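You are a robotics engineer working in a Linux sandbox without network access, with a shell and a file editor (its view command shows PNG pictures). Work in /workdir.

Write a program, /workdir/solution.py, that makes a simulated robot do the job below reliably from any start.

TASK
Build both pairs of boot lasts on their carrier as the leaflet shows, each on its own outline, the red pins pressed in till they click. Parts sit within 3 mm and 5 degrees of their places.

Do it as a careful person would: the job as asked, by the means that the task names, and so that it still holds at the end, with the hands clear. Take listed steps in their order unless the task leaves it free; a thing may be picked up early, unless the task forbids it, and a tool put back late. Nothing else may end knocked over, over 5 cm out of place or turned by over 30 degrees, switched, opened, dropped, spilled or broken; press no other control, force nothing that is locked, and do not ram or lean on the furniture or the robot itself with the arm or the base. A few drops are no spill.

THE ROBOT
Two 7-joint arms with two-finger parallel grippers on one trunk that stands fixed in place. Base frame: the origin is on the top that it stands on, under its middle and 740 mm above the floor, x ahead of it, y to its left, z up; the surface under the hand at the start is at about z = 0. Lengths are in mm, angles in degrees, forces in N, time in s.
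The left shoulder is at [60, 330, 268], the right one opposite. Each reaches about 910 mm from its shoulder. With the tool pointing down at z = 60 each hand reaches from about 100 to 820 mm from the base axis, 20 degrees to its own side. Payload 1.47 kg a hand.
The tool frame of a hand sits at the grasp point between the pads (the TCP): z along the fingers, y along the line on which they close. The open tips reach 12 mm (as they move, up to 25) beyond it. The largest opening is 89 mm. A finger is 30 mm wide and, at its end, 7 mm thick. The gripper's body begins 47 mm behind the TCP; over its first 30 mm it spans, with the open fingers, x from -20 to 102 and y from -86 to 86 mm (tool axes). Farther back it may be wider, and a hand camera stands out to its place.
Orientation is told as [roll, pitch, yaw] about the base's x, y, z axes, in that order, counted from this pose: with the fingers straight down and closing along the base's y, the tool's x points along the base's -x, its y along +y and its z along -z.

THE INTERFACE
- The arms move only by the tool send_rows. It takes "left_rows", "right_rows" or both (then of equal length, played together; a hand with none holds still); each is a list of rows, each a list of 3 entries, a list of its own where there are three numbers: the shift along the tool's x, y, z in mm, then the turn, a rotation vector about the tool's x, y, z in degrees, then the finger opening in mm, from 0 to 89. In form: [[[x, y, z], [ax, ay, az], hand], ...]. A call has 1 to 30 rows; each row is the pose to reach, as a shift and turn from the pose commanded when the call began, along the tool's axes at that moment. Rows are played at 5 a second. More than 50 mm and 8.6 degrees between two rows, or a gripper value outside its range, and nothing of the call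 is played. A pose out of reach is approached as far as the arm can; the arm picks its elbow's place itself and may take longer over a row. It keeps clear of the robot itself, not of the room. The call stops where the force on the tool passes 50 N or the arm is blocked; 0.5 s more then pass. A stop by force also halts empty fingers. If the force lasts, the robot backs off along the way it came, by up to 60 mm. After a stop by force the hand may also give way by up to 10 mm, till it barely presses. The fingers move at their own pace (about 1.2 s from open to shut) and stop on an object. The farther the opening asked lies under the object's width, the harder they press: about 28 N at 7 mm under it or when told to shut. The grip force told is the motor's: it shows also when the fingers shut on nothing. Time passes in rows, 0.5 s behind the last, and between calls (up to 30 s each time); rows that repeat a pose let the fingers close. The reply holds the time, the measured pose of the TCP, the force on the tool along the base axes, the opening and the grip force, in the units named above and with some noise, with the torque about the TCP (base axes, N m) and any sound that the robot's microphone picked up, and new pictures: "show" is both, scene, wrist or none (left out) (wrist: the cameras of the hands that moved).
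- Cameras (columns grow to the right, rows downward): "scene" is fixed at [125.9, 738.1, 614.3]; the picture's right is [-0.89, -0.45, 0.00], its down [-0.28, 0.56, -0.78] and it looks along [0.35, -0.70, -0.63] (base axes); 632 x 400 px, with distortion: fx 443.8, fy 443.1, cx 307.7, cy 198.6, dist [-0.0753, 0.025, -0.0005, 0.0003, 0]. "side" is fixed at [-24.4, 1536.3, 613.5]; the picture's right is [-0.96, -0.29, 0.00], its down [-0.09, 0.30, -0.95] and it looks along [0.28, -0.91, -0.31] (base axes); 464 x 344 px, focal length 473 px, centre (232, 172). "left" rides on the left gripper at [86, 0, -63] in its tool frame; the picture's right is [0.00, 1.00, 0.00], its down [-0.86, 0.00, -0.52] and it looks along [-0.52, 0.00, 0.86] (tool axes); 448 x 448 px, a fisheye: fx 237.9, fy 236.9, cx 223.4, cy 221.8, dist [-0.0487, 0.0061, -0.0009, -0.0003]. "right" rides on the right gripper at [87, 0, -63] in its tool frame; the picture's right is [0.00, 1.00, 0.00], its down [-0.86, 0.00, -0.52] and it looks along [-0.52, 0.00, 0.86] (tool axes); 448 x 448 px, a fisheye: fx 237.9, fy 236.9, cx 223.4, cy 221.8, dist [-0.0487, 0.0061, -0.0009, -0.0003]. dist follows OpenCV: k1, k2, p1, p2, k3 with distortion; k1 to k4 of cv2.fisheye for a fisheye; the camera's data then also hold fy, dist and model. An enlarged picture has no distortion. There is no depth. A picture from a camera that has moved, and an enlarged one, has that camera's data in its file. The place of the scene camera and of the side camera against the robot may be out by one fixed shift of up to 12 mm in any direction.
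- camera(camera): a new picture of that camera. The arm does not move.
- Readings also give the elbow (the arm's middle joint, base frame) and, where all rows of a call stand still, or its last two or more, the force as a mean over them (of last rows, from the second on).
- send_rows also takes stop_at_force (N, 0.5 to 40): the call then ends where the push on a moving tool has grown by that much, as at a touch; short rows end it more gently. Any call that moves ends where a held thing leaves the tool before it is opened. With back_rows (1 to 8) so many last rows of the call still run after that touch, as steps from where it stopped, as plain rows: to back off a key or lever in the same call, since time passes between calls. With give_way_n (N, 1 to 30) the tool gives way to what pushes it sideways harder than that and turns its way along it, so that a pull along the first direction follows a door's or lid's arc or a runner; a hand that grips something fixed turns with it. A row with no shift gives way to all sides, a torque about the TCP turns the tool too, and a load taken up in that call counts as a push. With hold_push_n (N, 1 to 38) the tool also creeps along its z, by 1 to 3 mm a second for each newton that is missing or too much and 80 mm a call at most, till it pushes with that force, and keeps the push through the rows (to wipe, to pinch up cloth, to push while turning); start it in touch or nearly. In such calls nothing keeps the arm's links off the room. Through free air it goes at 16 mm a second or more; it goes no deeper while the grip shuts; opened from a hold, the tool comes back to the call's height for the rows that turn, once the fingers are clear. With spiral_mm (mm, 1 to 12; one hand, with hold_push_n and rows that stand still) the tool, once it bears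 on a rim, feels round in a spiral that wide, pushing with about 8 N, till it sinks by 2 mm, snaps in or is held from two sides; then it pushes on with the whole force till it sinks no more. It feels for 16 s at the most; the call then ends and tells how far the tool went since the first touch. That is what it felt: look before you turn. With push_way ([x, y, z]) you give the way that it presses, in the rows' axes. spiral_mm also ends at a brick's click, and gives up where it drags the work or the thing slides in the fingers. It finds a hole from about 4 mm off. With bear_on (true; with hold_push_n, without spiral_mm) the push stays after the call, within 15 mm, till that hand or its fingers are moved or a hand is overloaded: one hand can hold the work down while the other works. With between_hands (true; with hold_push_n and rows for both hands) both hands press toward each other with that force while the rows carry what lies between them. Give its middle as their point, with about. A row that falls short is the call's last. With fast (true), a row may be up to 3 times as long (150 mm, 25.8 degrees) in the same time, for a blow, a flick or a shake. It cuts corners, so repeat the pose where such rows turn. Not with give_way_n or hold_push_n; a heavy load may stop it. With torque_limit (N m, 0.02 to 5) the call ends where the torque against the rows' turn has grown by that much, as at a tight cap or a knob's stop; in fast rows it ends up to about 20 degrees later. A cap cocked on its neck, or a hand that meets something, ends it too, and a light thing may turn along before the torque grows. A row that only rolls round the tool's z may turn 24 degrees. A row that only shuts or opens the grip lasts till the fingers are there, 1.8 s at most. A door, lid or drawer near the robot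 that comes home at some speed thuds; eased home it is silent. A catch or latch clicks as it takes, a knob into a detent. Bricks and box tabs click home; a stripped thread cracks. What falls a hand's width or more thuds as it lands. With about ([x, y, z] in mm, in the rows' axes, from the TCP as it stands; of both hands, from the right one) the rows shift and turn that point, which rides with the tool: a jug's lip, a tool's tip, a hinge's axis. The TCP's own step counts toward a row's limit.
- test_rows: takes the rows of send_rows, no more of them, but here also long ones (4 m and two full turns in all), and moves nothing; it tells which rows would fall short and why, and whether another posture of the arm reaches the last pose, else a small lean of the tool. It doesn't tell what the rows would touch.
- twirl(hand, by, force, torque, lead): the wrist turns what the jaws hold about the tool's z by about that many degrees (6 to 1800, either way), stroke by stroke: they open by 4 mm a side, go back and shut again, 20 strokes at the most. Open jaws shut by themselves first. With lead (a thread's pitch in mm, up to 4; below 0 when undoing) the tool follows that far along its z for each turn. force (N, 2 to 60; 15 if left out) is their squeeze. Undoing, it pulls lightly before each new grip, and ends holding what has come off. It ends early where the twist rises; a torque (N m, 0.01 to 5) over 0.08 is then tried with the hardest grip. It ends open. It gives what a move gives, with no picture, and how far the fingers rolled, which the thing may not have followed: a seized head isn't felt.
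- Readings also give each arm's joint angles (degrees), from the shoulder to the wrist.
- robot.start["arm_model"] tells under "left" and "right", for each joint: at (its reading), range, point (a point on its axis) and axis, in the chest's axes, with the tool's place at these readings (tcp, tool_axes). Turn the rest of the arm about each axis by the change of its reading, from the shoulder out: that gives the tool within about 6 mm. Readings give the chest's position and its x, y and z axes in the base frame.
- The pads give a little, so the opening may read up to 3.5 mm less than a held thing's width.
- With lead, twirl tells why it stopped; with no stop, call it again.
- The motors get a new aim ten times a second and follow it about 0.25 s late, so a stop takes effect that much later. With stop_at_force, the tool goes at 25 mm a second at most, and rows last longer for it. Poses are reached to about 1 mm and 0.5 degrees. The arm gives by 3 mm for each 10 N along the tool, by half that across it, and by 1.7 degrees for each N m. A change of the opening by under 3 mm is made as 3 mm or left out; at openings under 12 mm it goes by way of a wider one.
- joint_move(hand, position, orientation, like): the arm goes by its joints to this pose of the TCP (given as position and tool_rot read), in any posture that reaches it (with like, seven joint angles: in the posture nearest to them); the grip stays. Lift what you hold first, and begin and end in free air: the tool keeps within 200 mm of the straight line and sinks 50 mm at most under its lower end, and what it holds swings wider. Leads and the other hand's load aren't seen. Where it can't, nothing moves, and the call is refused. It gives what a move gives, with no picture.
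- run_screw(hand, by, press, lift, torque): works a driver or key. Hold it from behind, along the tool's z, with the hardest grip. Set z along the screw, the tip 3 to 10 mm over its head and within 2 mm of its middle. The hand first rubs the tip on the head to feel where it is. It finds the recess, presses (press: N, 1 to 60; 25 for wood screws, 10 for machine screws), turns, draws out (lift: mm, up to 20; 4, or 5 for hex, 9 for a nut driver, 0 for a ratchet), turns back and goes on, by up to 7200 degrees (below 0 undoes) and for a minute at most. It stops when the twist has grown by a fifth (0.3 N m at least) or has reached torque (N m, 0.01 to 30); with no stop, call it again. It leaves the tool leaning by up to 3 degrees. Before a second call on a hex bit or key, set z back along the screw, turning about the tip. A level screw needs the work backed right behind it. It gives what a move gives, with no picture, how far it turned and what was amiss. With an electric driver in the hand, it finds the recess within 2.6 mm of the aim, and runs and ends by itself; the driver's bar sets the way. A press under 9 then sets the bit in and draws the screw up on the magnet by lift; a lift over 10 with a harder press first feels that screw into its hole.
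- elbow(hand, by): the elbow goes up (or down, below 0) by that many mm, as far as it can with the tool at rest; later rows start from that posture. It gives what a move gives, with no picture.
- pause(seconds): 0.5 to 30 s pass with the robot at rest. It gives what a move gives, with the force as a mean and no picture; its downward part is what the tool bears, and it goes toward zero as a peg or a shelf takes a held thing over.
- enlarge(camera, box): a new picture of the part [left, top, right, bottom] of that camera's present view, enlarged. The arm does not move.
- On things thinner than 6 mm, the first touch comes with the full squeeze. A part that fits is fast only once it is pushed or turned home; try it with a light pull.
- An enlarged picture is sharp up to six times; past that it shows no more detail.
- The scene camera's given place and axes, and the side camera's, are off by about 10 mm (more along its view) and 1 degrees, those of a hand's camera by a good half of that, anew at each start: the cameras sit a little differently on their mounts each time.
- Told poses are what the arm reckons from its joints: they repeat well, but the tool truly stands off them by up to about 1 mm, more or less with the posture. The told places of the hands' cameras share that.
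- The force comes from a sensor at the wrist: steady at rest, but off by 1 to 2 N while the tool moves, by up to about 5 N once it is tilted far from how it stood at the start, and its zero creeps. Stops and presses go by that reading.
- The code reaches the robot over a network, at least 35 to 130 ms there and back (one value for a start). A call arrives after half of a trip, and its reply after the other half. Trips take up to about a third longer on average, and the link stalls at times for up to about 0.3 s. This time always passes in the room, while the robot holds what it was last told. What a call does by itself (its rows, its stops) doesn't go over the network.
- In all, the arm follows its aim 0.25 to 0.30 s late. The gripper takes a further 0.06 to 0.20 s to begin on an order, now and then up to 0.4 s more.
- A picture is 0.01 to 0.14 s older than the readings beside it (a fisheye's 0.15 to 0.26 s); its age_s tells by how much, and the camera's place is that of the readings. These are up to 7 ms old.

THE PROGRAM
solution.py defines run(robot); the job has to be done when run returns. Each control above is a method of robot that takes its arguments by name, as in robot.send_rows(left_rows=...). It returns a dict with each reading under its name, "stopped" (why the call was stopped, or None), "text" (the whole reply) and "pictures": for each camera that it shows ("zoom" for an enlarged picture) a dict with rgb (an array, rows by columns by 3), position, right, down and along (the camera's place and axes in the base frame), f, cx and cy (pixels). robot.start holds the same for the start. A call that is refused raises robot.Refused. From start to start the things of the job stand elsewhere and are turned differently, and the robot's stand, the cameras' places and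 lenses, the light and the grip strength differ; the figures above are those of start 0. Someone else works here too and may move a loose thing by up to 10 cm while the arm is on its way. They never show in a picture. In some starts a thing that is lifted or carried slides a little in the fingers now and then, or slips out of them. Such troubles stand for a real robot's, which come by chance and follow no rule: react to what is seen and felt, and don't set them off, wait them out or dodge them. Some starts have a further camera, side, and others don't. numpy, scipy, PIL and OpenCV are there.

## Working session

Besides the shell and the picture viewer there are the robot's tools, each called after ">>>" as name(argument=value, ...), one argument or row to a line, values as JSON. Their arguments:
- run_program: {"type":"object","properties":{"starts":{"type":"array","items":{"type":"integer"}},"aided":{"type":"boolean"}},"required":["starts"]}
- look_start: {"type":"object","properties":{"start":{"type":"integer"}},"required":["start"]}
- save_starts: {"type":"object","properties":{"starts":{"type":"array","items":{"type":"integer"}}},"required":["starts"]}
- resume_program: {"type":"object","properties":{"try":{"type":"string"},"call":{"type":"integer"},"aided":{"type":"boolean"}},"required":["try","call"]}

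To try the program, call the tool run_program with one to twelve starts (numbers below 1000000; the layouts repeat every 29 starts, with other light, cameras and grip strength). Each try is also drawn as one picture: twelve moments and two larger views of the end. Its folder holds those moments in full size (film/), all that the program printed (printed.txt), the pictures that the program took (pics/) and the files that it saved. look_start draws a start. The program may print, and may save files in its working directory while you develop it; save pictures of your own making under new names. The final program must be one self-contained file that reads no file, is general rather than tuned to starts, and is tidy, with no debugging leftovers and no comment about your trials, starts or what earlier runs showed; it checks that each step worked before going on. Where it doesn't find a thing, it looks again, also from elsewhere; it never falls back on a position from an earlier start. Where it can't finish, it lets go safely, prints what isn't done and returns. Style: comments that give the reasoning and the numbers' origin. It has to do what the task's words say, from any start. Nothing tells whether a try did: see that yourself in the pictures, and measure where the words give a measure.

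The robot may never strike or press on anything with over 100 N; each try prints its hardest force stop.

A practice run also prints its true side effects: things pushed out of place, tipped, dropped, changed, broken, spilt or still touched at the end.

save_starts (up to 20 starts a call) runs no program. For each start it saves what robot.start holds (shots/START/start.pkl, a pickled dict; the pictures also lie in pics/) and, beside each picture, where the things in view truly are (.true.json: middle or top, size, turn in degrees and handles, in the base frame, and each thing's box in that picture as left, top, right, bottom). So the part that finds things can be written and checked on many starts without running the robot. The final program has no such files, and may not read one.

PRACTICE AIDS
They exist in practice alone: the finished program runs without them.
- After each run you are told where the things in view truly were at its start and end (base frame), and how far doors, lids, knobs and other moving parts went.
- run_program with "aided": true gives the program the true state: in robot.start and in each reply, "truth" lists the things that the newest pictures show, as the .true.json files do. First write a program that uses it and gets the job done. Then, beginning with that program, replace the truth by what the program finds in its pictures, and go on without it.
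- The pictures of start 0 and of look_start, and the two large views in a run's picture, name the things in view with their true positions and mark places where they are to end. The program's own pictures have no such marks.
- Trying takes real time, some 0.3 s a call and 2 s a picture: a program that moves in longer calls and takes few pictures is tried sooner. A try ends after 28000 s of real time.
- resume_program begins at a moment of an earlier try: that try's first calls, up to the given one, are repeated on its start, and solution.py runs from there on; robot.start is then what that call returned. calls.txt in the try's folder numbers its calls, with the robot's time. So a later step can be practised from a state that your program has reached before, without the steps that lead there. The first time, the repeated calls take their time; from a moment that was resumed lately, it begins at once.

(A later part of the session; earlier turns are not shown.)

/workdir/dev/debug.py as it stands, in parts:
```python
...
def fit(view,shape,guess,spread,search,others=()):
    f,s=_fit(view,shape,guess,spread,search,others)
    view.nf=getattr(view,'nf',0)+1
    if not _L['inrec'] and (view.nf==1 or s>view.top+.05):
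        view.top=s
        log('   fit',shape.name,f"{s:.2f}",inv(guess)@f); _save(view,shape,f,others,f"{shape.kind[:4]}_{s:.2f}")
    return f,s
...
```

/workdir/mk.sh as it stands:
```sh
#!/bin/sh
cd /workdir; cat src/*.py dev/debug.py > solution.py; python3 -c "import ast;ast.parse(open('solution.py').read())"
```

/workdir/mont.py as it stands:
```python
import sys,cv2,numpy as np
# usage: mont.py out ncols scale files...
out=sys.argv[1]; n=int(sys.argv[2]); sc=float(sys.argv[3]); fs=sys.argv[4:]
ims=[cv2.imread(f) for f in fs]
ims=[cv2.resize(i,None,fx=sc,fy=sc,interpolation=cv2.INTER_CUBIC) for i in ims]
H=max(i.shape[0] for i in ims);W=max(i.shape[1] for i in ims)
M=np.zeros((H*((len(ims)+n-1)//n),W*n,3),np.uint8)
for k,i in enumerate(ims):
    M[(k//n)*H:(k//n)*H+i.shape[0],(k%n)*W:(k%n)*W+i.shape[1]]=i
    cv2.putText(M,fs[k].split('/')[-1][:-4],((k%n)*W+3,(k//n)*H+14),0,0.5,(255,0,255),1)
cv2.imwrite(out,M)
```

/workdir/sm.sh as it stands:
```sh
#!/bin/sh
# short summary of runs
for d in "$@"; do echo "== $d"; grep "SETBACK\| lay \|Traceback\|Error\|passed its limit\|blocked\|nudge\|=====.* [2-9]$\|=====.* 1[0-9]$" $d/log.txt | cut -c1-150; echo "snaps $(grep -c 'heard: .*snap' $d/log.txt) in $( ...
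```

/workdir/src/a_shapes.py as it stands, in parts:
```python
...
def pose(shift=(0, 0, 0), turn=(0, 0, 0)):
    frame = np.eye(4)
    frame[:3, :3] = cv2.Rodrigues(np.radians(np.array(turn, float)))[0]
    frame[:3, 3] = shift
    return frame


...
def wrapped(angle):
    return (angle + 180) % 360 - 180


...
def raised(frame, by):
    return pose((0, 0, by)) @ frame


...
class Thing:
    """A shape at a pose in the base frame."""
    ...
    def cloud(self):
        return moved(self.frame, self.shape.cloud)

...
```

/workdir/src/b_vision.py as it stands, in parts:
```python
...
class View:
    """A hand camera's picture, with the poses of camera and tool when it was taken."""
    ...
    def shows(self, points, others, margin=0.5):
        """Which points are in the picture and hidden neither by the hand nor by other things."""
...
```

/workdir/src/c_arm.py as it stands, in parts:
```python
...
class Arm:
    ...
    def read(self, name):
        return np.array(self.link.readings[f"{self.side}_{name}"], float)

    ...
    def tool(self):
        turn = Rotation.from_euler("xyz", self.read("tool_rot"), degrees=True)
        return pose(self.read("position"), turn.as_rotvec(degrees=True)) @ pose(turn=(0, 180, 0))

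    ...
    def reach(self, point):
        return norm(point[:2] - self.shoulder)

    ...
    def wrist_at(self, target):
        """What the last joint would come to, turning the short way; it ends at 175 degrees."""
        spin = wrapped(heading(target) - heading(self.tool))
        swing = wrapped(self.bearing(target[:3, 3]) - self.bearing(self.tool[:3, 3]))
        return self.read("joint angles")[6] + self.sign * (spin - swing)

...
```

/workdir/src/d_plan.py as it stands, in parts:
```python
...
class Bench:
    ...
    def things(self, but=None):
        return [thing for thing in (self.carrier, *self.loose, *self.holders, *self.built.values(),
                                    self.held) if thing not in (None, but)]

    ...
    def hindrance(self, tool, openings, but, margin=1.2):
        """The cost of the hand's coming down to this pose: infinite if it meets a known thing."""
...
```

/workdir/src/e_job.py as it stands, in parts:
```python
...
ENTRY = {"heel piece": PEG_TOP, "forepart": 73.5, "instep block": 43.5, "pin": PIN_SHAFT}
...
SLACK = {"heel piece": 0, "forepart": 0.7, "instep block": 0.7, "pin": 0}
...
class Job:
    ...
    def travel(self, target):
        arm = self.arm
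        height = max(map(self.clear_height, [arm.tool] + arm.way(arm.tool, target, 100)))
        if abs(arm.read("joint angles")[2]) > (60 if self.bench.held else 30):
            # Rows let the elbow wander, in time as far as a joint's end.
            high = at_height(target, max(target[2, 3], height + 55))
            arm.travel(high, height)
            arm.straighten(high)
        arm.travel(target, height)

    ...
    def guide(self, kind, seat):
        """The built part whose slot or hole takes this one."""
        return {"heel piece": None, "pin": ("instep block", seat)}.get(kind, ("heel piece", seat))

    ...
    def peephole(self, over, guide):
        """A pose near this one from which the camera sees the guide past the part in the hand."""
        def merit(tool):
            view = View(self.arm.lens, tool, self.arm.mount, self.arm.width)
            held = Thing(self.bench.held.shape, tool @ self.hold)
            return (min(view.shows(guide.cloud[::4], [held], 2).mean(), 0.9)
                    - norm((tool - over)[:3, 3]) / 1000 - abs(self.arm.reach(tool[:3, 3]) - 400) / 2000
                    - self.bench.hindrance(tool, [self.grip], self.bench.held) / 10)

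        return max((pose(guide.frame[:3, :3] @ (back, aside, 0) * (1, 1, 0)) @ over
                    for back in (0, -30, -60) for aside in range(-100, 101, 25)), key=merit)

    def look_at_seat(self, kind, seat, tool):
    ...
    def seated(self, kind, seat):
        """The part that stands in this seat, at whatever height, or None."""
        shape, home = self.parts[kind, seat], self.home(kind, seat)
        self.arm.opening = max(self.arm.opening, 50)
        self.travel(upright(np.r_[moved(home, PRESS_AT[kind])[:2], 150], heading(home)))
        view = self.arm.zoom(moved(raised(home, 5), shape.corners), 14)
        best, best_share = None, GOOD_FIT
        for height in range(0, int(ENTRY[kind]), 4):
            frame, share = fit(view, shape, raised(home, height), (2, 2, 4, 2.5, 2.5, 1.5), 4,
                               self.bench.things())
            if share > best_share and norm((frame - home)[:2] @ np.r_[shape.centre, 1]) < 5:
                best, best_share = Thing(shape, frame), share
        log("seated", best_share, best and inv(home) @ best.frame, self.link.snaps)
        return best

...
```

View /workdir/runs/018_start5/film.png

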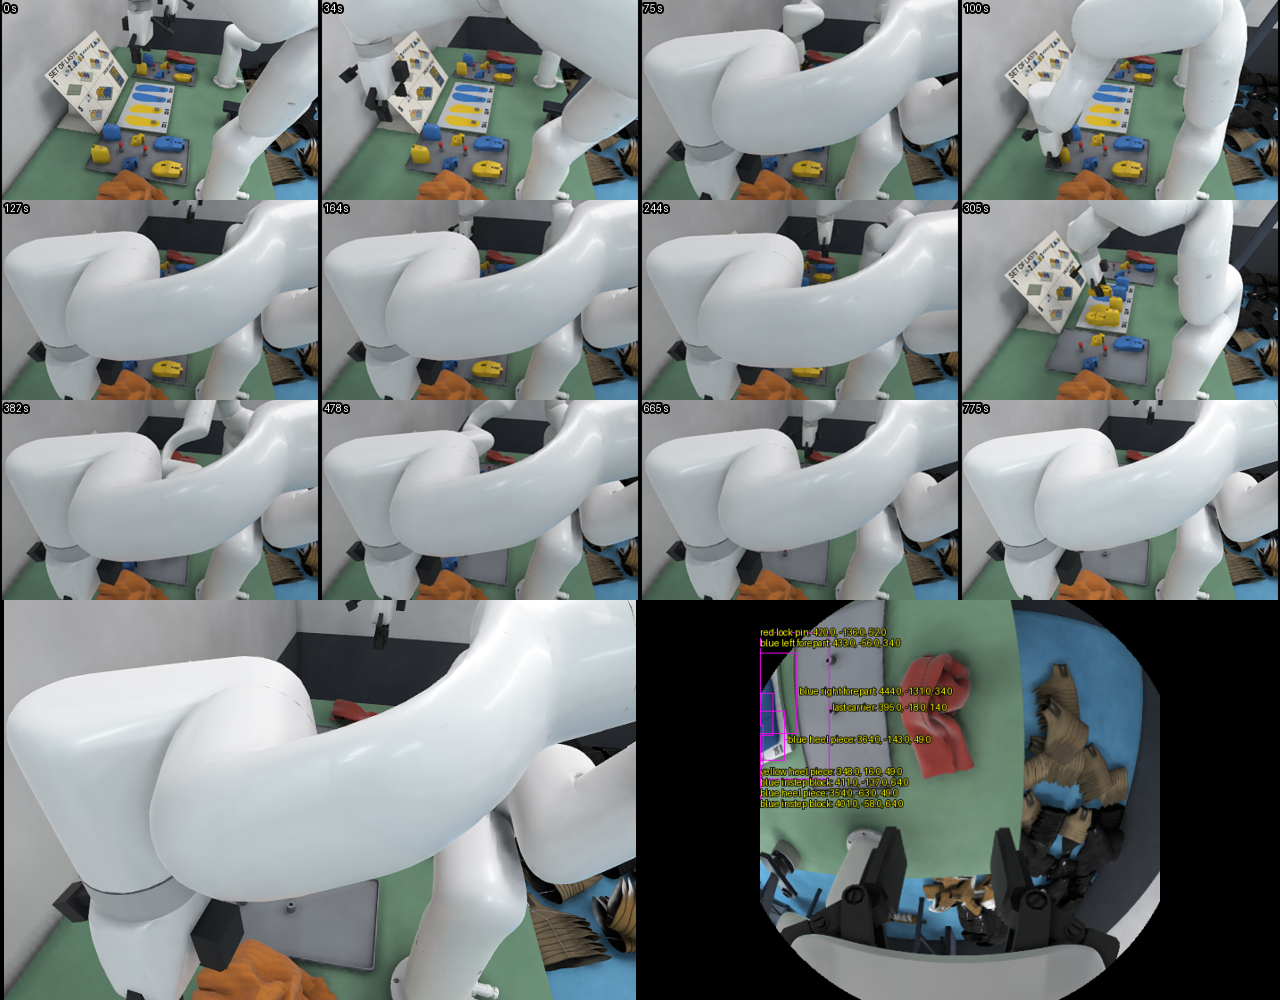

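```bash
cd /workdir && grep -h " in \[" runs/018_start5/log.txt | cut -c1-100; grep -h "seated" runs/018_start5/log.txt | cut -c1-100 | head -12; sed -n '/^296/,/^315/p' runs/018_start0/log.txt | cut -c1-150; python3 mont.py /tmp/m.png 3 0.9 $(ls runs/018_start0/o181* runs/018_start0/o241* runs/018_start0/o162* | head -3)
```

```text
 71  112.9 in [0.8 0.  9.3]r[-0.1 -0.3  0.1] [ 0.1  0.4 -1. ]
 90  149.1 in [0.4 0.6 9.5]r[0.3 0.  0.4] [ 0.2  0.4 -0.7]
109  184.5 in [ 0.7 -0.5  9.8]r[ 0.2 -0.2 -0.2] [ 0.3  0.3 -1.1]
129  225.0 in [ 0.1 -0.3  9.2]r[ 0.  -0.2 -0.1] [-0.1  0.1 -1.2]
149  264.8 in [ 0.4  0.3 66.4]r[-0.2 -0.1  0.2] [ 0.4  0.6 -0.8]
170  309.1 in [ 0.4 -0.5 66.6]r[-0.2 -0.1 -0.3] [ 0.   0.3 -0.8]
193  353.9 in [ 0.1 -0.1 66.6]r[-0.   0.1 -0. ] [ 0.1  0.7 -1.5]
211  392.3 in [ 0.7 -0.  67. ]r[ 0.3 -0.2  0.1] [ 0.3  0.5 -1.4]
232  434.3 in [ 0.6 -0.4 36.8]r[-0.4 -0.1 -0.4] [-0.2 -0.1 -0.6]
250  471.8 in [ 1.  -1.3 36.9]r[ 0.1 -0.2  0.3] [-0.3  0.6 -0.3]
268  507.0 in [ 0.6  0.4 36.9]r[-0.1  0.  -0.4] [ 0.2  0.5 -0.4]
288  547.6 in [ 1.1 -0.3 36.8]r[-0.2 -0.2  0.1] [-0.3 -0.1 -0.4]
305  580.4 in [ 0.2  0.3 25.1]r[-0.   0.6  2.2] [ 0.1  0.  -0.4]
333  635.0 in [-0.2  0.1 25.6]r[0.4 0.5 1.8] [-0.2  0.5 -0.2]
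359  681.6 in [ 0.  -0.2 25.5]r[-0.1  2.   1.2] [ 0.3  0.7 -0.1]
386  733.0 in [-2.2  0.6 26.9]r[0.5 4.5 2. ] [-0.2  0.1  0.2]
394  743.9 in [-0.3 -0.4 25.4]r[-0.1  0.9  1.6] [0.1 0.2 0.2]
 76  122.8 seated 1.00 [-0.2  0.1  0. ]r[-0.1 -0.1 -0.1] 0
 95  160.1 seated 0.99 [-0.2  0.4 -0. ]r[-0.  -0.1 -0. ] 0
114  195.6 seated 0.99 [-0.4  0.4  0.2]r[-0.  -0.2 -0.1] 0
134  234.8 seated 0.98 [-0.1 -0.6 -0.1]r[-0.  -0.2 -0. ] 0
155  279.2 seated 0.95 [1.1 0.7 0.3]r[ 0.7 -0.2 -0. ] 0
176  323.8 seated 0.98 [ 1.7  0.  -0.1]r[-0.3 -0.2  0.2] 0
199  369.9 seated 0.96 [ 1.7 -0.2  0.9]r[-0.2  0.5 -0.2] 0
217  406.1 seated 0.98 [1.1 0.2 0.4]r[-0.8  0.6  0.2] 0
237  445.7 seated 0.98 [0.2 0.1 0.1]r[0.1 0.3 0.2] 0
255  483.1 seated 0.95 [ 0.3 -0.8  0.6]r[-0.7  0.5  0.1] 0
273  518.1 seated 0.93 [0.1 0.2 0.2]r[ 0.5  0.6 -0. ] 0
293  559.1 seated 0.98 [-0.3  0.3 -0.1]r[ 0.3  0.1 -0.1] 0
296  570.9    fit blue instep block 0.86 [-0.4  0.1 -0.1]r[ 0.3  0.1 -0.3]
296  570.9 seated 0.86 [-0.4  0.1 -0.1]r[ 0.3  0.1 -0.3] 0
296  570.9 ===== ('instep block', 3) blue instep block 1
296  570.9 grasp 50.87 right [ 374.3 -180.   -25.9]r[ -0.1  -0.2 -16.1] tool [ 396.2 -186.2   37.2]r[179.9  -0.2 -16.1] hold [-23.  -0.  63.]r[-180.  
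297  575.7    J left [-27.6, -32.2, -7.9, 140.8, -4.7, 71.3, -32.9] [310.2, 520.5, 259.3] [-0.1, -0.3, 179.9]
298  578.9    J right [26.7, -16.6, -3.0, 141.9, -1.6, 54.8, 40.7] [396.2, -185.5, 181.5] [0.5, 0.2, 164.1]
301  581.4    fit blue instep block 0.98 [ 0.4 -0.6  1.1]r[-0.1  0.2 -0.1]
303  587.3    fit blue instep block 0.98 [-0.   0.6 -0.1]r[ 0.4  0.1 -0.2]
304  589.5 gripped 43.76 43.60
305  596.4    J right [47.7, -2.2, 8.5, 136.1, 0.7, 45.7, -84.7] [292.8, 19.3, 135.0] [0.4, 0.2, -39.6]
306  600.8    J right [54.5, 15.6, 18.4, 114.1, -6.0, 51.5, -173.7] [220.4, 159.9, 135.1] [0.2, 0.3, 69.8]
307  600.8    fit blue instep block 0.91 [ 0.2 -0.2 -0. ]r[-0.1 -0.1  0. ]
307  600.8 hold [-23.    0.  -63.2]r[ 0.3 -0.  -0.1] 43.60
308  600.8    fit blue heel piece 1.00 [ 0.9 -0.4 -0.2]r[-0.3  0.1  0.1]
309  606.6    J right [69.3, 12.0, -1.4, 118.2, 0.3, 49.5, -15.9] [248.7, 134.8, 135.4] [0.1, 0.3, -96.4]
310  612.0    J right [77.5, 10.6, -14.1, 120.5, 3.5, 49.5, 143.8] [274.4, 109.4, 134.6] [0.2, 0.2, 97.6]
312  614.0    fit blue instep block 0.91 [0.  0.2 0. ]r[ 0.2 -0.  -0.1]
312  614.0 hold [-23.    0.2 -63.2]r[ 0.5 -0.  -0.2] 43.60
314  618.1    fit blue instep block 0.92 [-0. -0. -0.]r[-0.  0.  0.]
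314  618.1 hold [-23.    0.1 -63.2]r[ 0.4 -0.  -0.2] 43.60
314  618.1 in [ 0.4  0.  37.1]r[ 0.   0.2 -0.3] [ 0.4 -0.3 -0.3]
315  624.7    STOP stopped in row 29 (right hand): the force on the tool changed by as much as was asked; the
```

View /tmp/m.png

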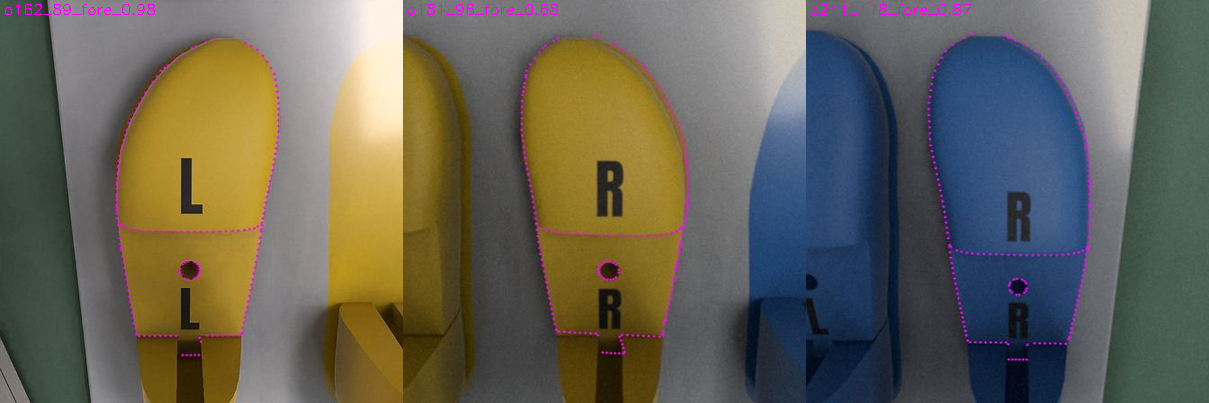

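```bash
cd /workdir && python3 - <<'E'
p='src/e_job.py'; s=open(p).read()
s=s.replace('''        for height in range(0, int(ENTRY[kind]), 4):
            frame, share = fit(view, shape, raised(home, height), (2, 2, 4, 2.5, 2.5, 1.5), 4,
                               self.bench.things())
''','''        # The narrow search keeps to the part's edge where the printed outline runs beside it.
        for height, search in product(range(0, int(ENTRY[kind]), 4), (1.5, 4)):
            frame, share = fit(view, shape, home @ pose((SLACK[kind], 0, height)),
                               search * np.array([0.5, 0.5, 1, 0.6, 0.6, 0.4]), search,
                               self.bench.things())
''')
s=s.replace('''        def merit(tool):
            view = View(self.arm.lens, tool, self.arm.mount, self.arm.width)
            held = Thing(self.bench.held.shape, tool @ self.hold)
            return (min(view.shows(guide.cloud[::4], [held], 2).mean(), 0.9)
                    - norm((tool - over)[:3, 3]) / 1000 - abs(self.arm.reach(tool[:3, 3]) - 400) / 2000
                    - self.bench.hindrance(tool, [self.grip], self.bench.held) / 10)
''','''        def merit(tool):
            view = View(arm.lens, tool, arm.mount, arm.width)
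            held = Thing(self.bench.held.shape, tool @ self.hold)
            twist = abs(wrapped(arm.wrist_at(tool)) - wrapped(arm.wrist_at(over)))
            return (min(view.shows(guide.cloud[::4], [held], 2).mean(), 0.9) - twist / 2000
                    - norm((tool - over)[:3, 3]) / 1000 - abs(arm.reach(tool[:3, 3]) - 400) / 2000
                    - self.bench.hindrance(tool, [self.grip], self.bench.held) / 10)

        arm = self.arm
''').replace('''        arm = self.arm

        return max((pose(guide''','''        arm = self.arm
        return max((pose(guide''')
open(p,'w').write(s)
E
./mk.sh; grep -h -A1 "left the tool" runs/018*/log.txt | cut -c1-150; rm -rf runs/01[0-367]*
```

```text
207  393.6    STOP stopped in row 5 (left hand): the held thing left the tool; the commanded pose is now the 
207  393.6    J left [7.0, -29.1, 1.4, 163.8, 1.1, 45.6, -3.0] [332.8, 289.5, 116.6] [0.1, -0.3, 169.5]
--
218  411.4    STOP stopped in row 5 (left hand): the held thing left the tool; the commanded pose is now the 
218  411.4    J left [6.9, -29.3, 0.9, 163.8, 1.7, 46.2, -5.6] [331.3, 291.0, 117.1] [0.8, -0.6, 167.9]
```

>>> run_program(
  starts=[6,7,13,24,1,2],
)

```text
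start 6: the program ran to its end; ended at 546 s after 308 calls; force stops 0; side effects: none; picture: runs/019_start6/film.png
truly, at the start (base frame, mm): last carrier middle [372.0, -37.0, 14.0], turned -90.0 degrees; yellow heel piece middle [469.0, 288.0, 42.0], turned 3.0 degrees; yellow left forepart middle [226.0, -277.0, 25.0], turned 2.0 degrees; yellow instep block middle [369.0, 184.0, 27.0], turned 3.0 degrees; yellow heel piece middle [453.0, -278.0, 42.0], turned -3.0 degrees; yellow right forepart middle [242.0, 292.0, 25.0], turned -2.0 degrees; yellow instep block middle [351.0, -384.0, 27.0], turned -3.0 degrees; blue heel piece middle [466.0, 184.0, 42.0], turned 1.0 degrees; blue left forepart middle [233.0, -385.0, 26.0], turned 0.0 degrees; blue instep block middle [369.0, 291.0, 27.0], turned 1.0 degrees; blue heel piece middle [449.0, -383.0, 42.0], turned -4.0 degrees; blue right forepart middle [42.0, 191.0, 21.0], turned 102.0 degrees; blue instep block middle [352.0, -278.0, 27.0], turned -4.0 degrees; red lock pin middle [327.0, 238.0, 28.0], turned 90.0 degrees; red lock pin middle [417.0, 238.0, 28.0], turned 90.0 degrees; red lock pin middle [310.0, -331.0, 28.0], turned 89.0 degrees
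truly, at the end (base frame, mm): last carrier middle [372.0, -37.0, 14.0], turned -90.0 degrees; yellow heel piece middle [329.0, 83.0, 49.0], turned 0.0 degrees; yellow left forepart middle [399.0, 81.0, 32.0], turned 0.0 degrees; yellow instep block middle [369.0, 184.0, 27.0], turned 3.0 degrees; yellow heel piece middle [329.0, 3.0, 49.0], turned 0.0 degrees; yellow right forepart middle [400.0, 5.0, 32.0], turned 0.0 degrees; yellow instep block middle [351.0, -384.0, 27.0], turned -3.0 degrees; blue heel piece middle [325.0, -157.0, 49.0], turned 0.0 degrees; blue left forepart middle [407.0, -78.0, 33.0], turned 1.0 degrees; blue instep block middle [369.0, 291.0, 27.0], turned 1.0 degrees; blue heel piece middle [326.0, -77.0, 49.0], turned 2.0 degrees; blue right forepart middle [42.0, 191.0, 21.0], turned 102.0 degrees; blue instep block middle [352.0, -278.0, 27.0], turned -4.0 degrees; red lock pin middle [327.0, 238.0, 28.0], turned 90.0 degrees; red lock pin middle [417.0, 238.0, 28.0], turned 90.0 degrees; red lock pin middle [310.0, -331.0, 28.0], turned 89.0 degrees
Not done: the blue right forepart of last 4
real 571 calls 296 sim 545.6

start 7: the program ran to its end; ended at 465 s after 239 calls; force stops 1, the hardest at 53 N; side effects: none; picture: runs/019_start7/film.png
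truly, at the start (base frame, mm): last carrier middle [364.0, -217.0, 14.0], turned -104.0 degrees; yellow heel piece middle [537.0, 88.0, 42.0], turned -11.0 degrees; yellow left forepart middle [184.0, -401.0, 25.0], turned -11.0 degrees; yellow instep block middle [414.0, 12.0, 27.0], turned -11.0 degrees; yellow heel piece middle [404.0, -454.0, 42.0], turned -16.0 degrees; yellow right forepart middle [318.0, 147.0, 25.0], turned -16.0 degrees; yellow instep block middle [280.0, -534.0, 27.0], turned -16.0 degrees; blue heel piece middle [508.0, -12.0, 42.0], turned -13.0 degrees; blue left forepart middle [165.0, -507.0, 26.0], turned -13.0 degrees; blue instep block middle [440.0, 116.0, 27.0], turned -13.0 degrees; blue heel piece middle [376.0, -555.0, 42.0], turned -17.0 degrees; blue right forepart middle [299.0, 43.0, 26.0], turned -17.0 degrees; blue instep block middle [306.0, -431.0, 27.0], turned -17.0 degrees; red lock pin middle [387.0, 74.0, 28.0], turned 76.0 degrees; red lock pin middle [474.0, 52.0, 28.0], turned 76.0 degrees; red lock pin middle [253.0, -473.0, 28.0], turned 76.0 degrees
truly, at the end (base frame, mm): last carrier middle [364.0, -217.0, 14.0], turned -104.0 degrees; yellow heel piece middle [333.0, -168.0, 49.0], turned -14.0 degrees; yellow left forepart middle [420.0, -109.0, 32.0], turned -14.0 degrees; yellow instep block middle [414.0, 12.0, 27.0], turned -11.0 degrees; yellow heel piece middle [352.0, -90.0, 49.0], turned -15.0 degrees; yellow right forepart middle [402.0, -184.0, 32.0], turned -14.0 degrees; yellow instep block middle [280.0, -534.0, 27.0], turned -16.0 degrees; blue heel piece middle [290.0, -322.0, 49.0], turned -14.0 degrees; blue left forepart middle [522.0, -580.0, 21.0], turned -29.0 degrees;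 blue instep block middle [440.0, 116.0, 27.0], turned -13.0 degrees; blue heel piece middle [310.0, -244.0, 49.0], turned -14.0 degrees; blue right forepart middle [368.0, -340.0, 33.0], turned -14.0 degrees; blue instep block middle [306.0, -431.0, 27.0], turned -17.0 degrees; red lock pin middle [387.0, 74.0, 28.0], turned 76.0 degrees; red lock pin middle [474.0, 52.0, 28.0], turned 76.0 degrees; red lock pin middle [253.0, -473.0, 28.0], turned 76.0 degrees
Not done: the blue left forepart of last 3
real 501 calls 239 sim 465.2

start 13: the program ran to its end; ended at 508 s after 275 calls; force stops 11, the hardest at 69 N; side effects: none; picture: runs/019_start13/film.png
truly, at the start (base frame, mm): last carrier middle [337.0, -263.0, 14.0], turned -103.0 degrees; yellow heel piece middle [501.0, 48.0, 42.0], turned -9.0 degrees; yellow left forepart middle [152.0, -461.0, 25.0], turned -8.0 degrees; yellow instep block middle [381.0, -32.0, 27.0], turned -9.0 degrees; yellow heel piece middle [375.0, -503.0, 42.0], turned -13.0 degrees; yellow right forepart middle [281.0, 100.0, 25.0], turned -14.0 degrees; yellow instep block middle [255.0, -589.0, 27.0], turned -13.0 degrees; blue heel piece middle [476.0, -53.0, 42.0], turned -11.0 degrees; blue left forepart middle [139.0, -568.0, 26.0], turned -10.0 degrees; blue instep block middle [404.0, 72.0, 27.0], turned -11.0 degrees; blue heel piece middle [351.0, -605.0, 42.0], turned -14.0 degrees; blue right forepart middle [265.0, -5.0, 26.0], turned -15.0 degrees; blue instep block middle [276.0, -485.0, 27.0], turned -14.0 degrees; red lock pin middle [352.0, 29.0, 28.0], turned 78.0 degrees; red lock pin middle [440.0, 10.0, 28.0], turned 78.0 degrees; red lock pin middle [225.0, -529.0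, 28.0], turned 79.0 degrees
truly, at the end (base frame, mm): last carrier middle [337.0, -263.0, 14.0], turned -103.0 degrees; yellow heel piece middle [304.0, -214.0, 49.0], turned -13.0 degrees; yellow left forepart middle [390.0, -154.0, 32.0], turned -13.0 degrees; yellow instep block middle [381.0, -32.0, 27.0], turned -9.0 degrees; yellow heel piece middle [322.0, -136.0, 49.0], turned -14.0 degrees; yellow right forepart middle [373.0, -229.0, 32.0], turned -13.0 degrees; yellow instep block middle [255.0, -589.0, 27.0], turned -13.0 degrees; blue heel piece middle [265.0, -370.0, 49.0], turned -13.0 degrees; blue left forepart middle [492.0, -610.0, 21.0], turned -28.0 degrees; blue instep block middle [404.0, 72.0, 27.0], turned -11.0 degrees; blue heel piece middle [283.0, -291.0, 49.0], turned -13.0 degrees; blue right forepart middle [343.0, -386.0, 33.0], turned -14.0 degrees; blue instep block middle [276.0, -485.0, 27.0], turned -14.0 degrees; red lock pin middle [352.0, 29.0, 28.0], turned 78.0 degrees; red lock pin middle [440.0, 10.0, 28.0], turned 78.0 degrees; red lock pin middle [225.0, -529.0, 28.0], turned 79.0 degrees
Not done: the blue left forepart of last 3
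real 530 calls 275 sim 507.9

start 24: the program ran to its end; ended at 757 s after 408 calls; force stops 0; side effects: none; picture: runs/019_start24/film.png
truly, at the start (base frame, mm): last carrier middle [364.0, -186.0, 14.0], turned -96.0 degrees; yellow heel piece middle [496.0, 127.0, 42.0], turned -3.0 degrees; yellow left forepart middle [204.0, -426.0, 25.0], turned -3.0 degrees; yellow instep block middle [385.0, 35.0, 27.0], turned -3.0 degrees; yellow heel piece middle [430.0, -446.0, 42.0], turned -8.0 degrees; yellow right forepart middle [271.0, 155.0, 25.0], turned -8.0 degrees; yellow instep block middle [320.0, -543.0, 27.0], turned -8.0 degrees; blue heel piece middle [482.0, 24.0, 42.0], turned -5.0 degrees; blue left forepart middle [202.0, -534.0, 26.0], turned -5.0 degrees; blue instep block middle [396.0, 140.0, 27.0], turned -5.0 degrees; blue heel piece middle [417.0, -550.0, 42.0], turned -9.0 degrees; blue right forepart middle [267.0, 49.0, 26.0], turned -9.0 degrees; blue instep block middle [330.0, -437.0, 27.0], turned -9.0 degrees; red lock pin middle [350.0, 92.0, 28.0], turned 84.0 degrees; red lock pin middle [439.0, 83.0, 28.0], turned 84.0 degrees; red lock pin middle [284.0, -487.0, 28.0], turned 84.0 degrees
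truly, at the end (base frame, mm): last carrier middle [365.0, -186.0, 14.0], turned -96.0 degrees; yellow heel piece middle [326.0, -142.0, 49.0], turned -6.0 degrees; yellow left forepart middle [405.0, -71.0, 32.0], turned -6.0 degrees; yellow instep block middle [369.0, -147.0, 64.0], turned -6.0 degrees; yellow heel piece middle [335.0, -62.0, 49.0], turned -6.0 degrees; yellow right forepart middle [395.0, -149.0, 32.0], turned -6.0 degrees; yellow instep block middle [380.0, -67.0, 64.0], turned -6.0 degrees; blue heel piece middle [305.0, -301.0, 49.0], turned -6.0 degrees; blue left forepart middle [393.0, -230.0, 34.0], turned -6.0 degrees; blue instep block middle [353.0, -306.0, 64.0], turned -6.0 degrees; blue heel piece middle [314.0, -221.0, 49.0], turned -6.0 degrees; blue right forepart middle [386.0, -308.0, 34.0], turned -6.0 degrees; blue instep block middle [361.0, -225.0, 64.0], turned -6.0 degrees; red lock pin middle [361.0, -307.0, 52.0], turned 137.0 degrees; red lock pin middle [369.0, -226.0, 52.0], turned -162.0 degrees; red lock pin middle [378.0, -148.0, 52.0], turned 104.0 degrees
real 922 calls 408 sim 756.5

start 1: the program ran to its end; ended at 477 s after 246 calls; force stops 0; side effects: last fore is still touched; picture: runs/019_start1/film.png
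truly, at the start (base frame, mm): last carrier middle [406.0, -1.0, 14.0], turned -79.0 degrees; yellow heel piece middle [443.0, 336.0, 42.0], turned 14.0 degrees; yellow left forepart middle [306.0, -269.0, 25.0], turned 12.0 degrees; yellow instep block middle [362.0, 216.0, 27.0], turned 14.0 degrees; yellow heel piece middle [530.0, -230.0, 42.0], turned 7.0 degrees; yellow right forepart middle [219.0, 298.0, 25.0], turned 9.0 degrees; yellow instep block middle [448.0, -352.0, 27.0], turned 7.0 degrees; blue heel piece middle [459.0, 233.0, 42.0], turned 12.0 degrees; blue left forepart middle [332.0, -373.0, 26.0], turned 10.0 degrees; blue instep block middle [343.0, 320.0, 27.0], turned 12.0 degrees; blue heel piece middle [544.0, -334.0, 42.0], turned 6.0 degrees; blue right forepart middle [245.0, 196.0, 26.0], turned 8.0 degrees; blue instep block middle [431.0, -247.0, 27.0], turned 6.0 degrees; red lock pin middle [312.0, 261.0, 28.0], turned 101.0 degrees; red lock pin middle [401.0, 277.0, 28.0], turned 101.0 degrees; red lock pin middle [399.0, -307.0, 28.0], turned 99.0 degrees
truly, at the end (base frame, mm): last carrier middle [406.0, -1.0, 14.0], turned -79.0 degrees; yellow heel piece middle [342.0, 109.0, 49.0], turned 10.0 degrees; yellow left forepart middle [412.0, 120.0, 32.0], turned 10.0 degrees; yellow instep block middle [362.0, 216.0, 27.0], turned 14.0 degrees; yellow heel piece middle [357.0, 30.0, 49.0], turned 11.0 degrees; yellow right forepart middle [427.0, 44.0, 32.0], turned 10.0 degrees; yellow instep block middle [448.0, -352.0, 27.0], turned 7.0 degrees; blue heel piece middle [383.0, -127.0, 49.0], turned 10.0 degrees; blue left forepart middle [333.0, -522.0, 246.0], turned 2.0 degrees; blue instep block middle [343.0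, 320.0, 27.0], turned 12.0 degrees; blue heel piece middle [246.0, -523.0, 247.0], turned 2.0 degrees; blue right forepart middle [245.0, 196.0, 26.0], turned 8.0 degrees; blue instep block middle [431.0, -247.0, 27.0], turned 6.0 degrees; red lock pin middle [312.0, 261.0, 28.0], turned 101.0 degrees; red lock pin middle [401.0, 277.0, 28.0], turned 101.0 degrees; red lock pin middle [399.0, -307.0, 28.0], turned 99.0 degrees
Not done: the blue left forepart of last 3
real 522 calls 246 sim 477.4

start 2: the program ran to its end; ended at 951 s after 486 calls; force stops 1, the hardest at 50 N; side effects: none; picture: runs/019_start2/film.png
truly, at the start (base frame, mm): last carrier middle [278.0, -139.0, 14.0], turned -174.0 degrees; yellow heel piece middle [485.0, 177.0, 42.0], turned 2.0 degrees; yellow left forepart middle [242.0, -394.0, 25.0], turned 5.0 degrees; yellow instep block middle [383.0, 75.0, 27.0], turned 2.0 degrees; yellow heel piece middle [468.0, -384.0, 42.0], turned 0.0 degrees; yellow right forepart middle [258.0, 184.0, 25.0], turned -3.0 degrees; yellow instep block middle [371.0, -495.0, 27.0], turned 0.0 degrees; blue heel piece middle [481.0, 73.0, 42.0], turned 0.0 degrees; blue left forepart middle [253.0, -501.0, 26.0], turned 3.0 degrees; blue instep block middle [384.0, 181.0, 27.0], turned 0.0 degrees; blue heel piece middle [469.0, -489.0, 42.0], turned -1.0 degrees; blue right forepart middle [264.0, 78.0, 26.0], turned -4.0 degrees; blue instep block middle [368.0, -389.0, 27.0], turned -1.0 degrees; red lock pin middle [342.0, 129.0, 28.0], turned 89.0 degrees; red lock pin middle [432.0, 127.0, 28.0], turned 89.0 degrees; red lock pin middle [328.0, -443.0, 28.0], turned 92.0 degrees
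truly, at the end (base frame, mm): last carrier middle [278.0, -139.0, 14.0], turned -174.0 degrees; yellow heel piece middle [314.0, -93.0, 49.0], turned -84.0 degrees; yellow left forepart middle [401.0, -153.0, 32.0], turned -83.0 degrees; yellow instep block middle [319.0, -138.0, 64.0], turned -84.0 degrees; yellow heel piece middle [394.0, -84.0, 49.0], turned -83.0 degrees; yellow right forepart middle [323.0, -164.0, 32.0], turned -84.0 degrees; yellow instep block middle [399.0, -128.0, 64.0], turned -83.0 degrees; blue heel piece middle [234.0, -97.0, 49.0], turned -83.0 degrees; blue left forepart middle [240.0, -178.0, 34.0], turned -84.0 degrees; blue instep block middle [158.0, -153.0, 64.0], turned -85.0 degrees; blue heel piece middle [154.0, -105.0, 49.0], turned -86.0 degrees; blue right forepart middle [164.0, -185.0, 34.0], turned -84.0 degrees; blue instep block middle [239.0, -144.0, 64.0], turned -83.0 degrees; red lock pin middle [159.0, -161.0, 52.0], turned -28.0 degrees; red lock pin middle [240.0, -153.0, 52.0], turned -85.0 degrees; red lock pin middle [320.0, -147.0, 52.0], turned 10.0 degrees
real 1082 calls 486 sim 951.4
```

```bash
cd /workdir && ./sm.sh runs/019_start{7,13,1,2,24} | grep -v "=====" | uniq -f2 | cut -c1-150; grep -v "   fit" runs/019_start7/log.txt | sed -n "/forepart', 2) blue left forepart 1/,/forepart 3/p" | cut -c1-190 | head -50
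```

```text
== runs/019_start7
195  367.9 SETBACK blue left forepart the part does not go down
195  367.9 lay 6.47 [ 508.1 -570.1   30.8]r[-179.5    6.5  -30.5] part [ 478.3 -553.6    0. ]r[  0.   0. -30.]
200  386.8    STOP stopped in row 14 (right hand): the arm was blocked (hand on something outside); the comma
200  386.8 SETBACK blue left forepart the right hand cannot get there
201  389.0    STOP stopped in row 5 (right hand): the arm was blocked (hand on something outside); the comman
201  389.0 SETBACK blue left forepart the right hand cannot get there
202  391.2    STOP stopped in row 5 (right hand): the arm was blocked (hand on something outside); the comman
202  391.2 SETBACK blue left forepart the right hand cannot get there
203  393.4    STOP stopped in row 5 (right hand): the arm was blocked (hand on something outside); the comman
203  393.4 SETBACK blue left forepart the right hand cannot get there
204  395.6    STOP stopped in row 5 (right hand): the arm was blocked (hand on something outside); the comman
204  395.6 SETBACK blue left forepart the right hand cannot get there
205  397.8    STOP stopped in row 5 (right hand): the arm was blocked (hand on something outside); the comman
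205  397.8 SETBACK blue left forepart the right hand cannot get there
206  399.9    STOP stopped in row 5 (right hand): the arm was blocked (hand on something outside); the comman
206  399.9 SETBACK blue left forepart the right hand cannot get there
207  402.1    STOP stopped in row 5 (right hand): the arm was blocked (hand on something outside); the comman
207  402.1 SETBACK blue left forepart the right hand cannot get there
208  403.8    STOP stopped in row 5 (right hand): the force on the tool passed its limit at 53 N (the reading
208  403.8 SETBACK blue left forepart the right hand cannot get there
209  406.0    STOP stopped in row 5 (right hand): the arm was blocked (hand on something outside); the comman
209  406.0 SETBACK blue left forepart the right hand cannot get there
210  408.3    STOP stopped in row 5 (right hand): the arm was blocked (hand on something outside); the comman
210  408.3 SETBACK blue left forepart the right hand cannot get there
snaps 0 in 9 sunk 12
== runs/019_start13
 94  160.1 SETBACK blue heel piece the part is not where it was
232  423.5 SETBACK blue left forepart the part does not go down
232  423.5 lay 6.24 [ 478.1 -600.1   30.4]r[-180.     7.8  -30.5] part [ 448.3 -583.6    0. ]r[  0.   0. -30.]
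237  441.1    STOP stopped in row 13 (right hand): the force on the tool passed its limit at 62 N (the readin
237  441.1 SETBACK blue left forepart the right hand cannot get there
238  442.5    STOP stopped in row 4 (right hand): the force on the tool passed its limit at 68 N (the reading
238  442.5 SETBACK blue left forepart the right hand cannot get there
239  443.9    STOP stopped in row 4 (right hand): the force on the tool passed its limit at 65 N (the reading
239  443.9 SETBACK blue left forepart the right hand cannot get there
240  445.2    STOP stopped in row 4 (right hand): the force on the tool passed its limit at 66 N (the reading
240  445.2 SETBACK blue left forepart the right hand cannot get there
241  446.6    STOP stopped in row 4 (right hand): the force on the tool passed its limit at 63 N (the reading
241  446.6 SETBACK blue left forepart the right hand cannot get there
242  447.9    STOP stopped in row 4 (right hand): the force on the tool passed its limit at 64 N (the reading
242  447.9 SETBACK blue left forepart the right hand cannot get there
243  449.3    STOP stopped in row 4 (right hand): the force on the tool passed its limit at 69 N (the reading
243  449.3 SETBACK blue left forepart the right hand cannot get there
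244  450.7    STOP stopped in row 4 (right hand): the force on the tool passed its limit at 64 N (the reading
244  450.7 SETBACK blue left forepart the right hand cannot get there
245  452.0    STOP stopped in row 4 (right hand): the force on the tool passed its limit at 65 N (the reading
245  452.0 SETBACK blue left forepart the right hand cannot get there
246  453.3    STOP stopped in row 4 (right hand): the force on the tool passed its limit at 66 N (the reading
246  453.3 SETBACK blue left forepart the right hand cannot get there
247  454.8    STOP stopped in row 4 (right hand): the force on the tool passed its limit at 67 N (the reading
247  454.8 SETBACK blue left forepart the right hand cannot get there
snaps 0 in 9 sunk 12
== runs/019_start1
189  350.9 SETBACK blue left forepart the part slipped out of the fingers
211  388.3 SETBACK blue left forepart the part does not go down
211  388.3 lay 6.49 [211.1 -82.   31.1]r[-179.7    0.2   59.8] part [ 193.6 -111.7    0. ]r[ 0.  0. 60.]
237  443.0 SETBACK blue left forepart the part does not go down
237  443.0 lay 6.50 [211.2 -81.9  30.5]r[-179.7   -0.2   59.7] part [ 193.6 -111.7    0. ]r[ 0.  0. 60.]
239  450.5 SETBACK blue left forepart the part did not come down to the table
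239  450.5 lay 6.59 [206.4 -75.9  30.5]r[-179.7   -0.2   29.7] part [176.3 -92.9   0. ]r[ 0.  0. 30.]
241  457.3 SETBACK blue left forepart the part did not come down to the table
241  457.3 lay 6.63 [181.2 -21.9  30.5]r[-179.7   -0.2   59.7] part [163.6 -51.7   0. ]r[ 0.  0. 60.]
243  464.6 SETBACK blue left forepart the part did not come down to the table
243  464.6 lay 6.66 [218.3 -84.7  30.5]r[-179.7   -0.2   89.7] part [ 218.  -119.3    0. ]r[ 0.  0. 90.]
245  472.3 SETBACK blue left forepart the part did not come down to the table
snaps 0 in 8 sunk 16
== runs/019_start2
178  315.8 lay 10.26 [111.7  73.2  39. ]r[-178.1  -54.7  149.4] part [113.2  70.6   2. ]r[  0. -45. 150.]
385  760.9    STOP stopped in row 3 (right hand): the force on the tool passed its limit at 50 N (the reading
426  836.4 SETBACK red pin the part is not where it was
snaps 4 in 21 sunk 18
== runs/019_start24
snaps 4 in 19 sunk 16
178  332.4 ===== ('forepart', 2) blue left forepart 1
178  332.4 grasp 51.06 right [ 116.4 -491.3    8.3]r[ -0.1   3.3 -13.8] tool [ 151.8 -500.    36.2]r[179.9  10.8 -13.8] hold [-30.6  -0.1  34.2]r[-180.     7.5    0. ] 54.66
179  337.0    J right [-18.6, -57.3, -35.4, 167.6, -34.2, 77.8, -11.5] [150.6, -498.5, 136.7] [0.2, -10.5, 165.9]
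183  345.5 gripped 54.66 55.20
184  349.8    J right [13.1, -23.1, -19.7, 153.8, -7.3, 56.0, 14.2] [346.7, -358.3, 132.6] [-0.2, -7.8, 165.7]
185  349.8 hold [-30.   -1.1 -35.5]r[-0.3 -7.8  0.5] 55.20
188  352.2 hold [-30.1  -1.1 -35.4]r[-0.3 -7.7  0.5] 55.20
190  356.5 hold [-30.4  -1.2 -34.4]r[-0.5 -6.5  0.5] 55.20
190  356.5 in [ 0.8 -0.1 67.4]r[-0.2  1.4 -0.4] [-0.1  0.2 -1.1]
191  359.8    STOP stopped in row 12 (right hand): the force on the tool changed by as much as was asked; the
191  359.8 sunk [ 2.   0.5 34.7]r[ 0.2 -0.4  0.1] [ 1.1  0.3 -1.2]
192  361.7    STOP stopped in row 6 (right hand): the force on the tool changed by as much as was asked; the 
192  361.7 sunk [ 2.1  0.5 34.7]r[ 0.1 -0.4  0. ] [ 1.2  0.1 -1.4]
193  363.5    STOP stopped in row 6 (right hand): the force on the tool changed by as much as was asked; the 
193  363.5 sunk [ 3.4  0.2 33.5]r[ 0.  -0.1 -0.1] [ 1.8  0.  -1. ]
194  365.4    STOP stopped in row 6 (right hand): the force on the tool changed by as much as was asked; the 
194  365.4 sunk [ 3.8  1.2 31.8]r[ 0.1 -0.6 -0.1] [ 0.7 -0.2 -1.3]
195  367.9    STOP stopped in row 9 (right hand): the force on the tool changed by as much as was asked; the 
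195  367.9 sunk [ 4.7  0.  31.1]r[-0.2 -0.6  0. ] [ 0.4 -0.2 -1.1]
195  367.9 SETBACK blue left forepart the part does not go down
195  367.9 lay 6.47 [ 508.1 -570.1   30.8]r[-179.5    6.5  -30.5] part [ 478.3 -553.6    0. ]r[  0.   0. -30.]
196  372.2    J right [-3.4, 20.2, -27.5, 108.6, 11.0, 60.5, -5.7] [508.5, -569.5, 131.8] [-0.3, -6.7, 149.7]
197  379.1    STOP stopped in row 30 (right hand): the force on the tool changed by as much as was asked; the
197  379.1 laid [ 0.4 -0.6  0.5]r[0.3 0.4 0.2]
199  382.8 ===== ('forepart', 2) blue left forepart 2
200  386.8    STOP stopped in row 14 (right hand): the arm was blocked (hand on something outside); the comma
200  386.8    J right [-1.8, 13.1, -22.3, 97.7, 8.4, 72.2, -29.3] [557.5, -514.5, 250.6] [-3.5, -0.2, -177.0]
200  386.8 SETBACK blue left forepart the right hand cannot get there
200  386.8 ===== ('forepart', 2) blue left forepart 3
207  402.1 ===== ('forepart', 2) blue left forepart 10
208  403.8    STOP stopped in row 5 (right hand): the force on the tool passed its limit at 53 N (the reading
208  403.8 SETBACK blue left forepart the right hand cannot get there
208  403.8 ===== ('forepart', 2) blue left forepart 11
209  406.0    STOP stopped in row 5 (right hand): the arm was blocked (hand on something outside); the comman
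209  406.0 SETBACK blue left forepart the right hand cannot get there
209  406.0 ===== ('forepart', 2) blue left forepart 12
210  408.3    STOP stopped in row 5 (right hand): the arm was blocked (hand on something outside); the comman
210  408.3 SETBACK blue left forepart the right hand cannot get there
210  408.3 ===== ('forepart', 3) blue right forepart 1
210  408.3 grasp 50.45 right [251.   54.3   5.8]r[ -0.2   0.4 -16.5] tool [284.7  44.6  35.5]r[179.8   7.9 -16.5] hold [-30.6   0.1  34.2]r[-180.     7.5    0. ] 54.66
211  413.3    J right [30.7, 2.1, 25.5, 129.8, 9.3, 52.1, 66.3] [278.1, 42.2, 139.9] [0.7, -8.9, 163.8]
216  422.9 gripped 54.66 55.60
217  427.5    J right [11.3, -13.6, 2.4, 146.8, 4.0, 54.2, 25.2] [377.1, -242.8, 132.6] [1.1, -7.8, 165.8]
218  427.5 hold [-30.8  -0.6 -34.9]r[ 0.6 -7.6 -0.5] 55.60
221  429.9 hold [-31.   -0.6 -35. ]r[ 0.6 -7.6 -0.4] 55.60
224  434.1 hold [-32.8  -0.4 -27.7]r[ 1.6  1.6 -0.5] 55.60
224  434.1 in [-0.9  0.6 73.8]r[ 1.   9.2 -0.1] [ 0.4 -0.5 -0.1]
227  440.9 hold [-32.7  -0.6 -27.6]r[ 1.3  1.7 -0.4] 55.60
230  443.3 hold [-32.9  -0.5 -27.7]r[ 1.4  1.6 -0.5] 55.60
232  447.6 hold [-32.8  -0.5 -27.7]r[ 1.5  1.6 -0.5] 55.60
```

```bash
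cd /workdir && grep -v " J " runs/019_start1/log.txt | sed -n "/forepart', 2) blue left forepart 1/,\$p" | cut -c1-170 | head -40
```

```text
180  331.1 ===== ('forepart', 2) blue left forepart 1
180  331.1 grasp 50.48 right [ 281.1 -379.8    8.3]r[ 0.1  3.3 10. ] tool [ 316.3 -373.9   36.3]r[-179.9    3.3   10. ] hold [-34.   -0.2  30. ]r[-180.    0.    0.] 54.96
185  340.9    fit blue left forepart 0.98 [ 0.2 -0.6 -0.9]r[ 0.1  0.1 -0.1]
187  346.8    fit blue left forepart 0.94 [ 0.2 -0.2  0.3]r[-0.3 -0.1  0.1]
188  348.9 gripped 54.96 55.60
189  350.9    STOP stopped in row 7 (right hand): the held thing left the tool; the commanded pose is now the
189  350.9 SETBACK blue left forepart the part slipped out of the fingers
189  350.9 ===== ('forepart', 2) blue left forepart 2
193  355.4    fit carrier 0.99 [ 2.   1.7 -0.5]r[ 0.  -0.  -0.2]
194  355.4 spot blue 0 [ 342.5 -375.1   35. ] ('blue left forepart', 1.0) [ 280.8 -385.3    7.8]r[-0.2  3.4 12.7]
194  355.4 grasp 50.38 right [ 280.8 -385.3    7.8]r[-0.2  3.4 12.7] tool [ 315.6 -377.6   35.7]r[179.8   3.4  12.7] hold [-34.   -0.2  30. ]r[-180.    0.    0.] 54.96
196  358.8    fit blue left forepart 0.99 [ 0.3 -0.6  0.1]r[ 0.4 -0.1  0.2]
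198  364.7    fit blue left forepart 0.94 [ 0.   0.1 -0.3]r[-0.2 -0.1  0. ]
199  366.8 gripped 54.96 55.60
201  371.2    fit blue left forepart 0.94 [-0.1 -0.6 -0.1]r[-0.1  0.   0.2]
201  371.2 hold [-34.2   0.1 -31.1]r[-0.3 -0.2  0.1] 55.60
202  371.2    fit blue heel piece 0.95 [-0.3  1.1  0.2]r[-0.1  0.  -0.1]
204  373.4    fit blue left forepart 0.91 [-0.1 -0.  -0.1]r[-0. -0. -0.]
204  373.4 hold [-34.4   0.1 -31.2]r[-0.4 -0.2  0.1] 55.60
206  377.6    fit blue left forepart 0.86 [ 0. -0. -0.]r[0.  0.  0.1]
206  377.6 hold [-34.3   0.  -31.2]r[-0.3 -0.2  0.2] 55.60
206  377.6 in [-0.1 -0.2 66.4]r[-0.   0.3 -0.1] [-0.1  0.1 -1.1]
207  380.8    STOP stopped in row 13 (right hand): the force on the tool changed by as much as was asked; the
207  380.8 sunk [ 0.6 -0.1 32.8]r[ 0.1 -0.2  0.3] [ 0.2  0.  -1. ]
208  382.8    STOP stopped in row 7 (right hand): the force on the tool changed by as much as was asked; the 
208  382.8 sunk [ 3.5  0.6 27.9]r[ 0.2 -0.3 -0.3] [ 1.1 -0.4 -1.7]
209  384.5    STOP stopped in row 6 (right hand): the force on the tool changed by as much as was asked; the 
209  384.5 sunk [ 3.7  0.5 27.6]r[ 0.1 -0.   0.1] [ 2.3  0.9 -1.1]
210  386.4    STOP stopped in row 7 (right hand): the force on the tool changed by as much as was asked; the 
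210  386.4 sunk [ 3.9  0.5 27. ]r[ 0.2 -0.6 -0.3] [ 1.4 -0.1 -1.3]
211  388.3    STOP stopped in row 7 (right hand): the force on the tool changed by as much as was asked; the 
211  388.3 sunk [ 4.2  0.3 26.6]r[ 0.2 -0.6 -0.1] [ 0.9 -0.1 -1.1]
211  388.3 SETBACK blue left forepart the part does not go down
211  388.3 lay 6.49 [211.1 -82.   31.1]r[-179.7    0.2   59.8] part [ 193.6 -111.7    0. ]r[ 0.  0. 60.]
213  399.1    STOP stopped in row 30 (right hand): the force on the tool changed by as much as was asked; the
213  399.1 laid [ 0.4 -0.8  0.2]r[-0.   0.1  0. ]
215  402.8 ===== ('forepart', 2) blue left forepart 3
219  408.9    fit carrier 1.00 [-1.  -1.  -0.4]r[ 0.  -0.   0.1]
220  408.9 spot blue 0 [233.2 -67.6  35. ] ('blue left forepart', 1.0) [ 193.6 -111.7    2.9]r[ 0.2  3.5 60.5]
220  408.9 grasp 50.58 right [ 193.6 -111.7    2.9]r[ 0.2  3.5 60.5] tool [211.5 -80.7  30.8]r[-179.8    3.5   60.5] hold [-34.   -0.2  30. ]r[-180.    0.    0.] 54.96
```

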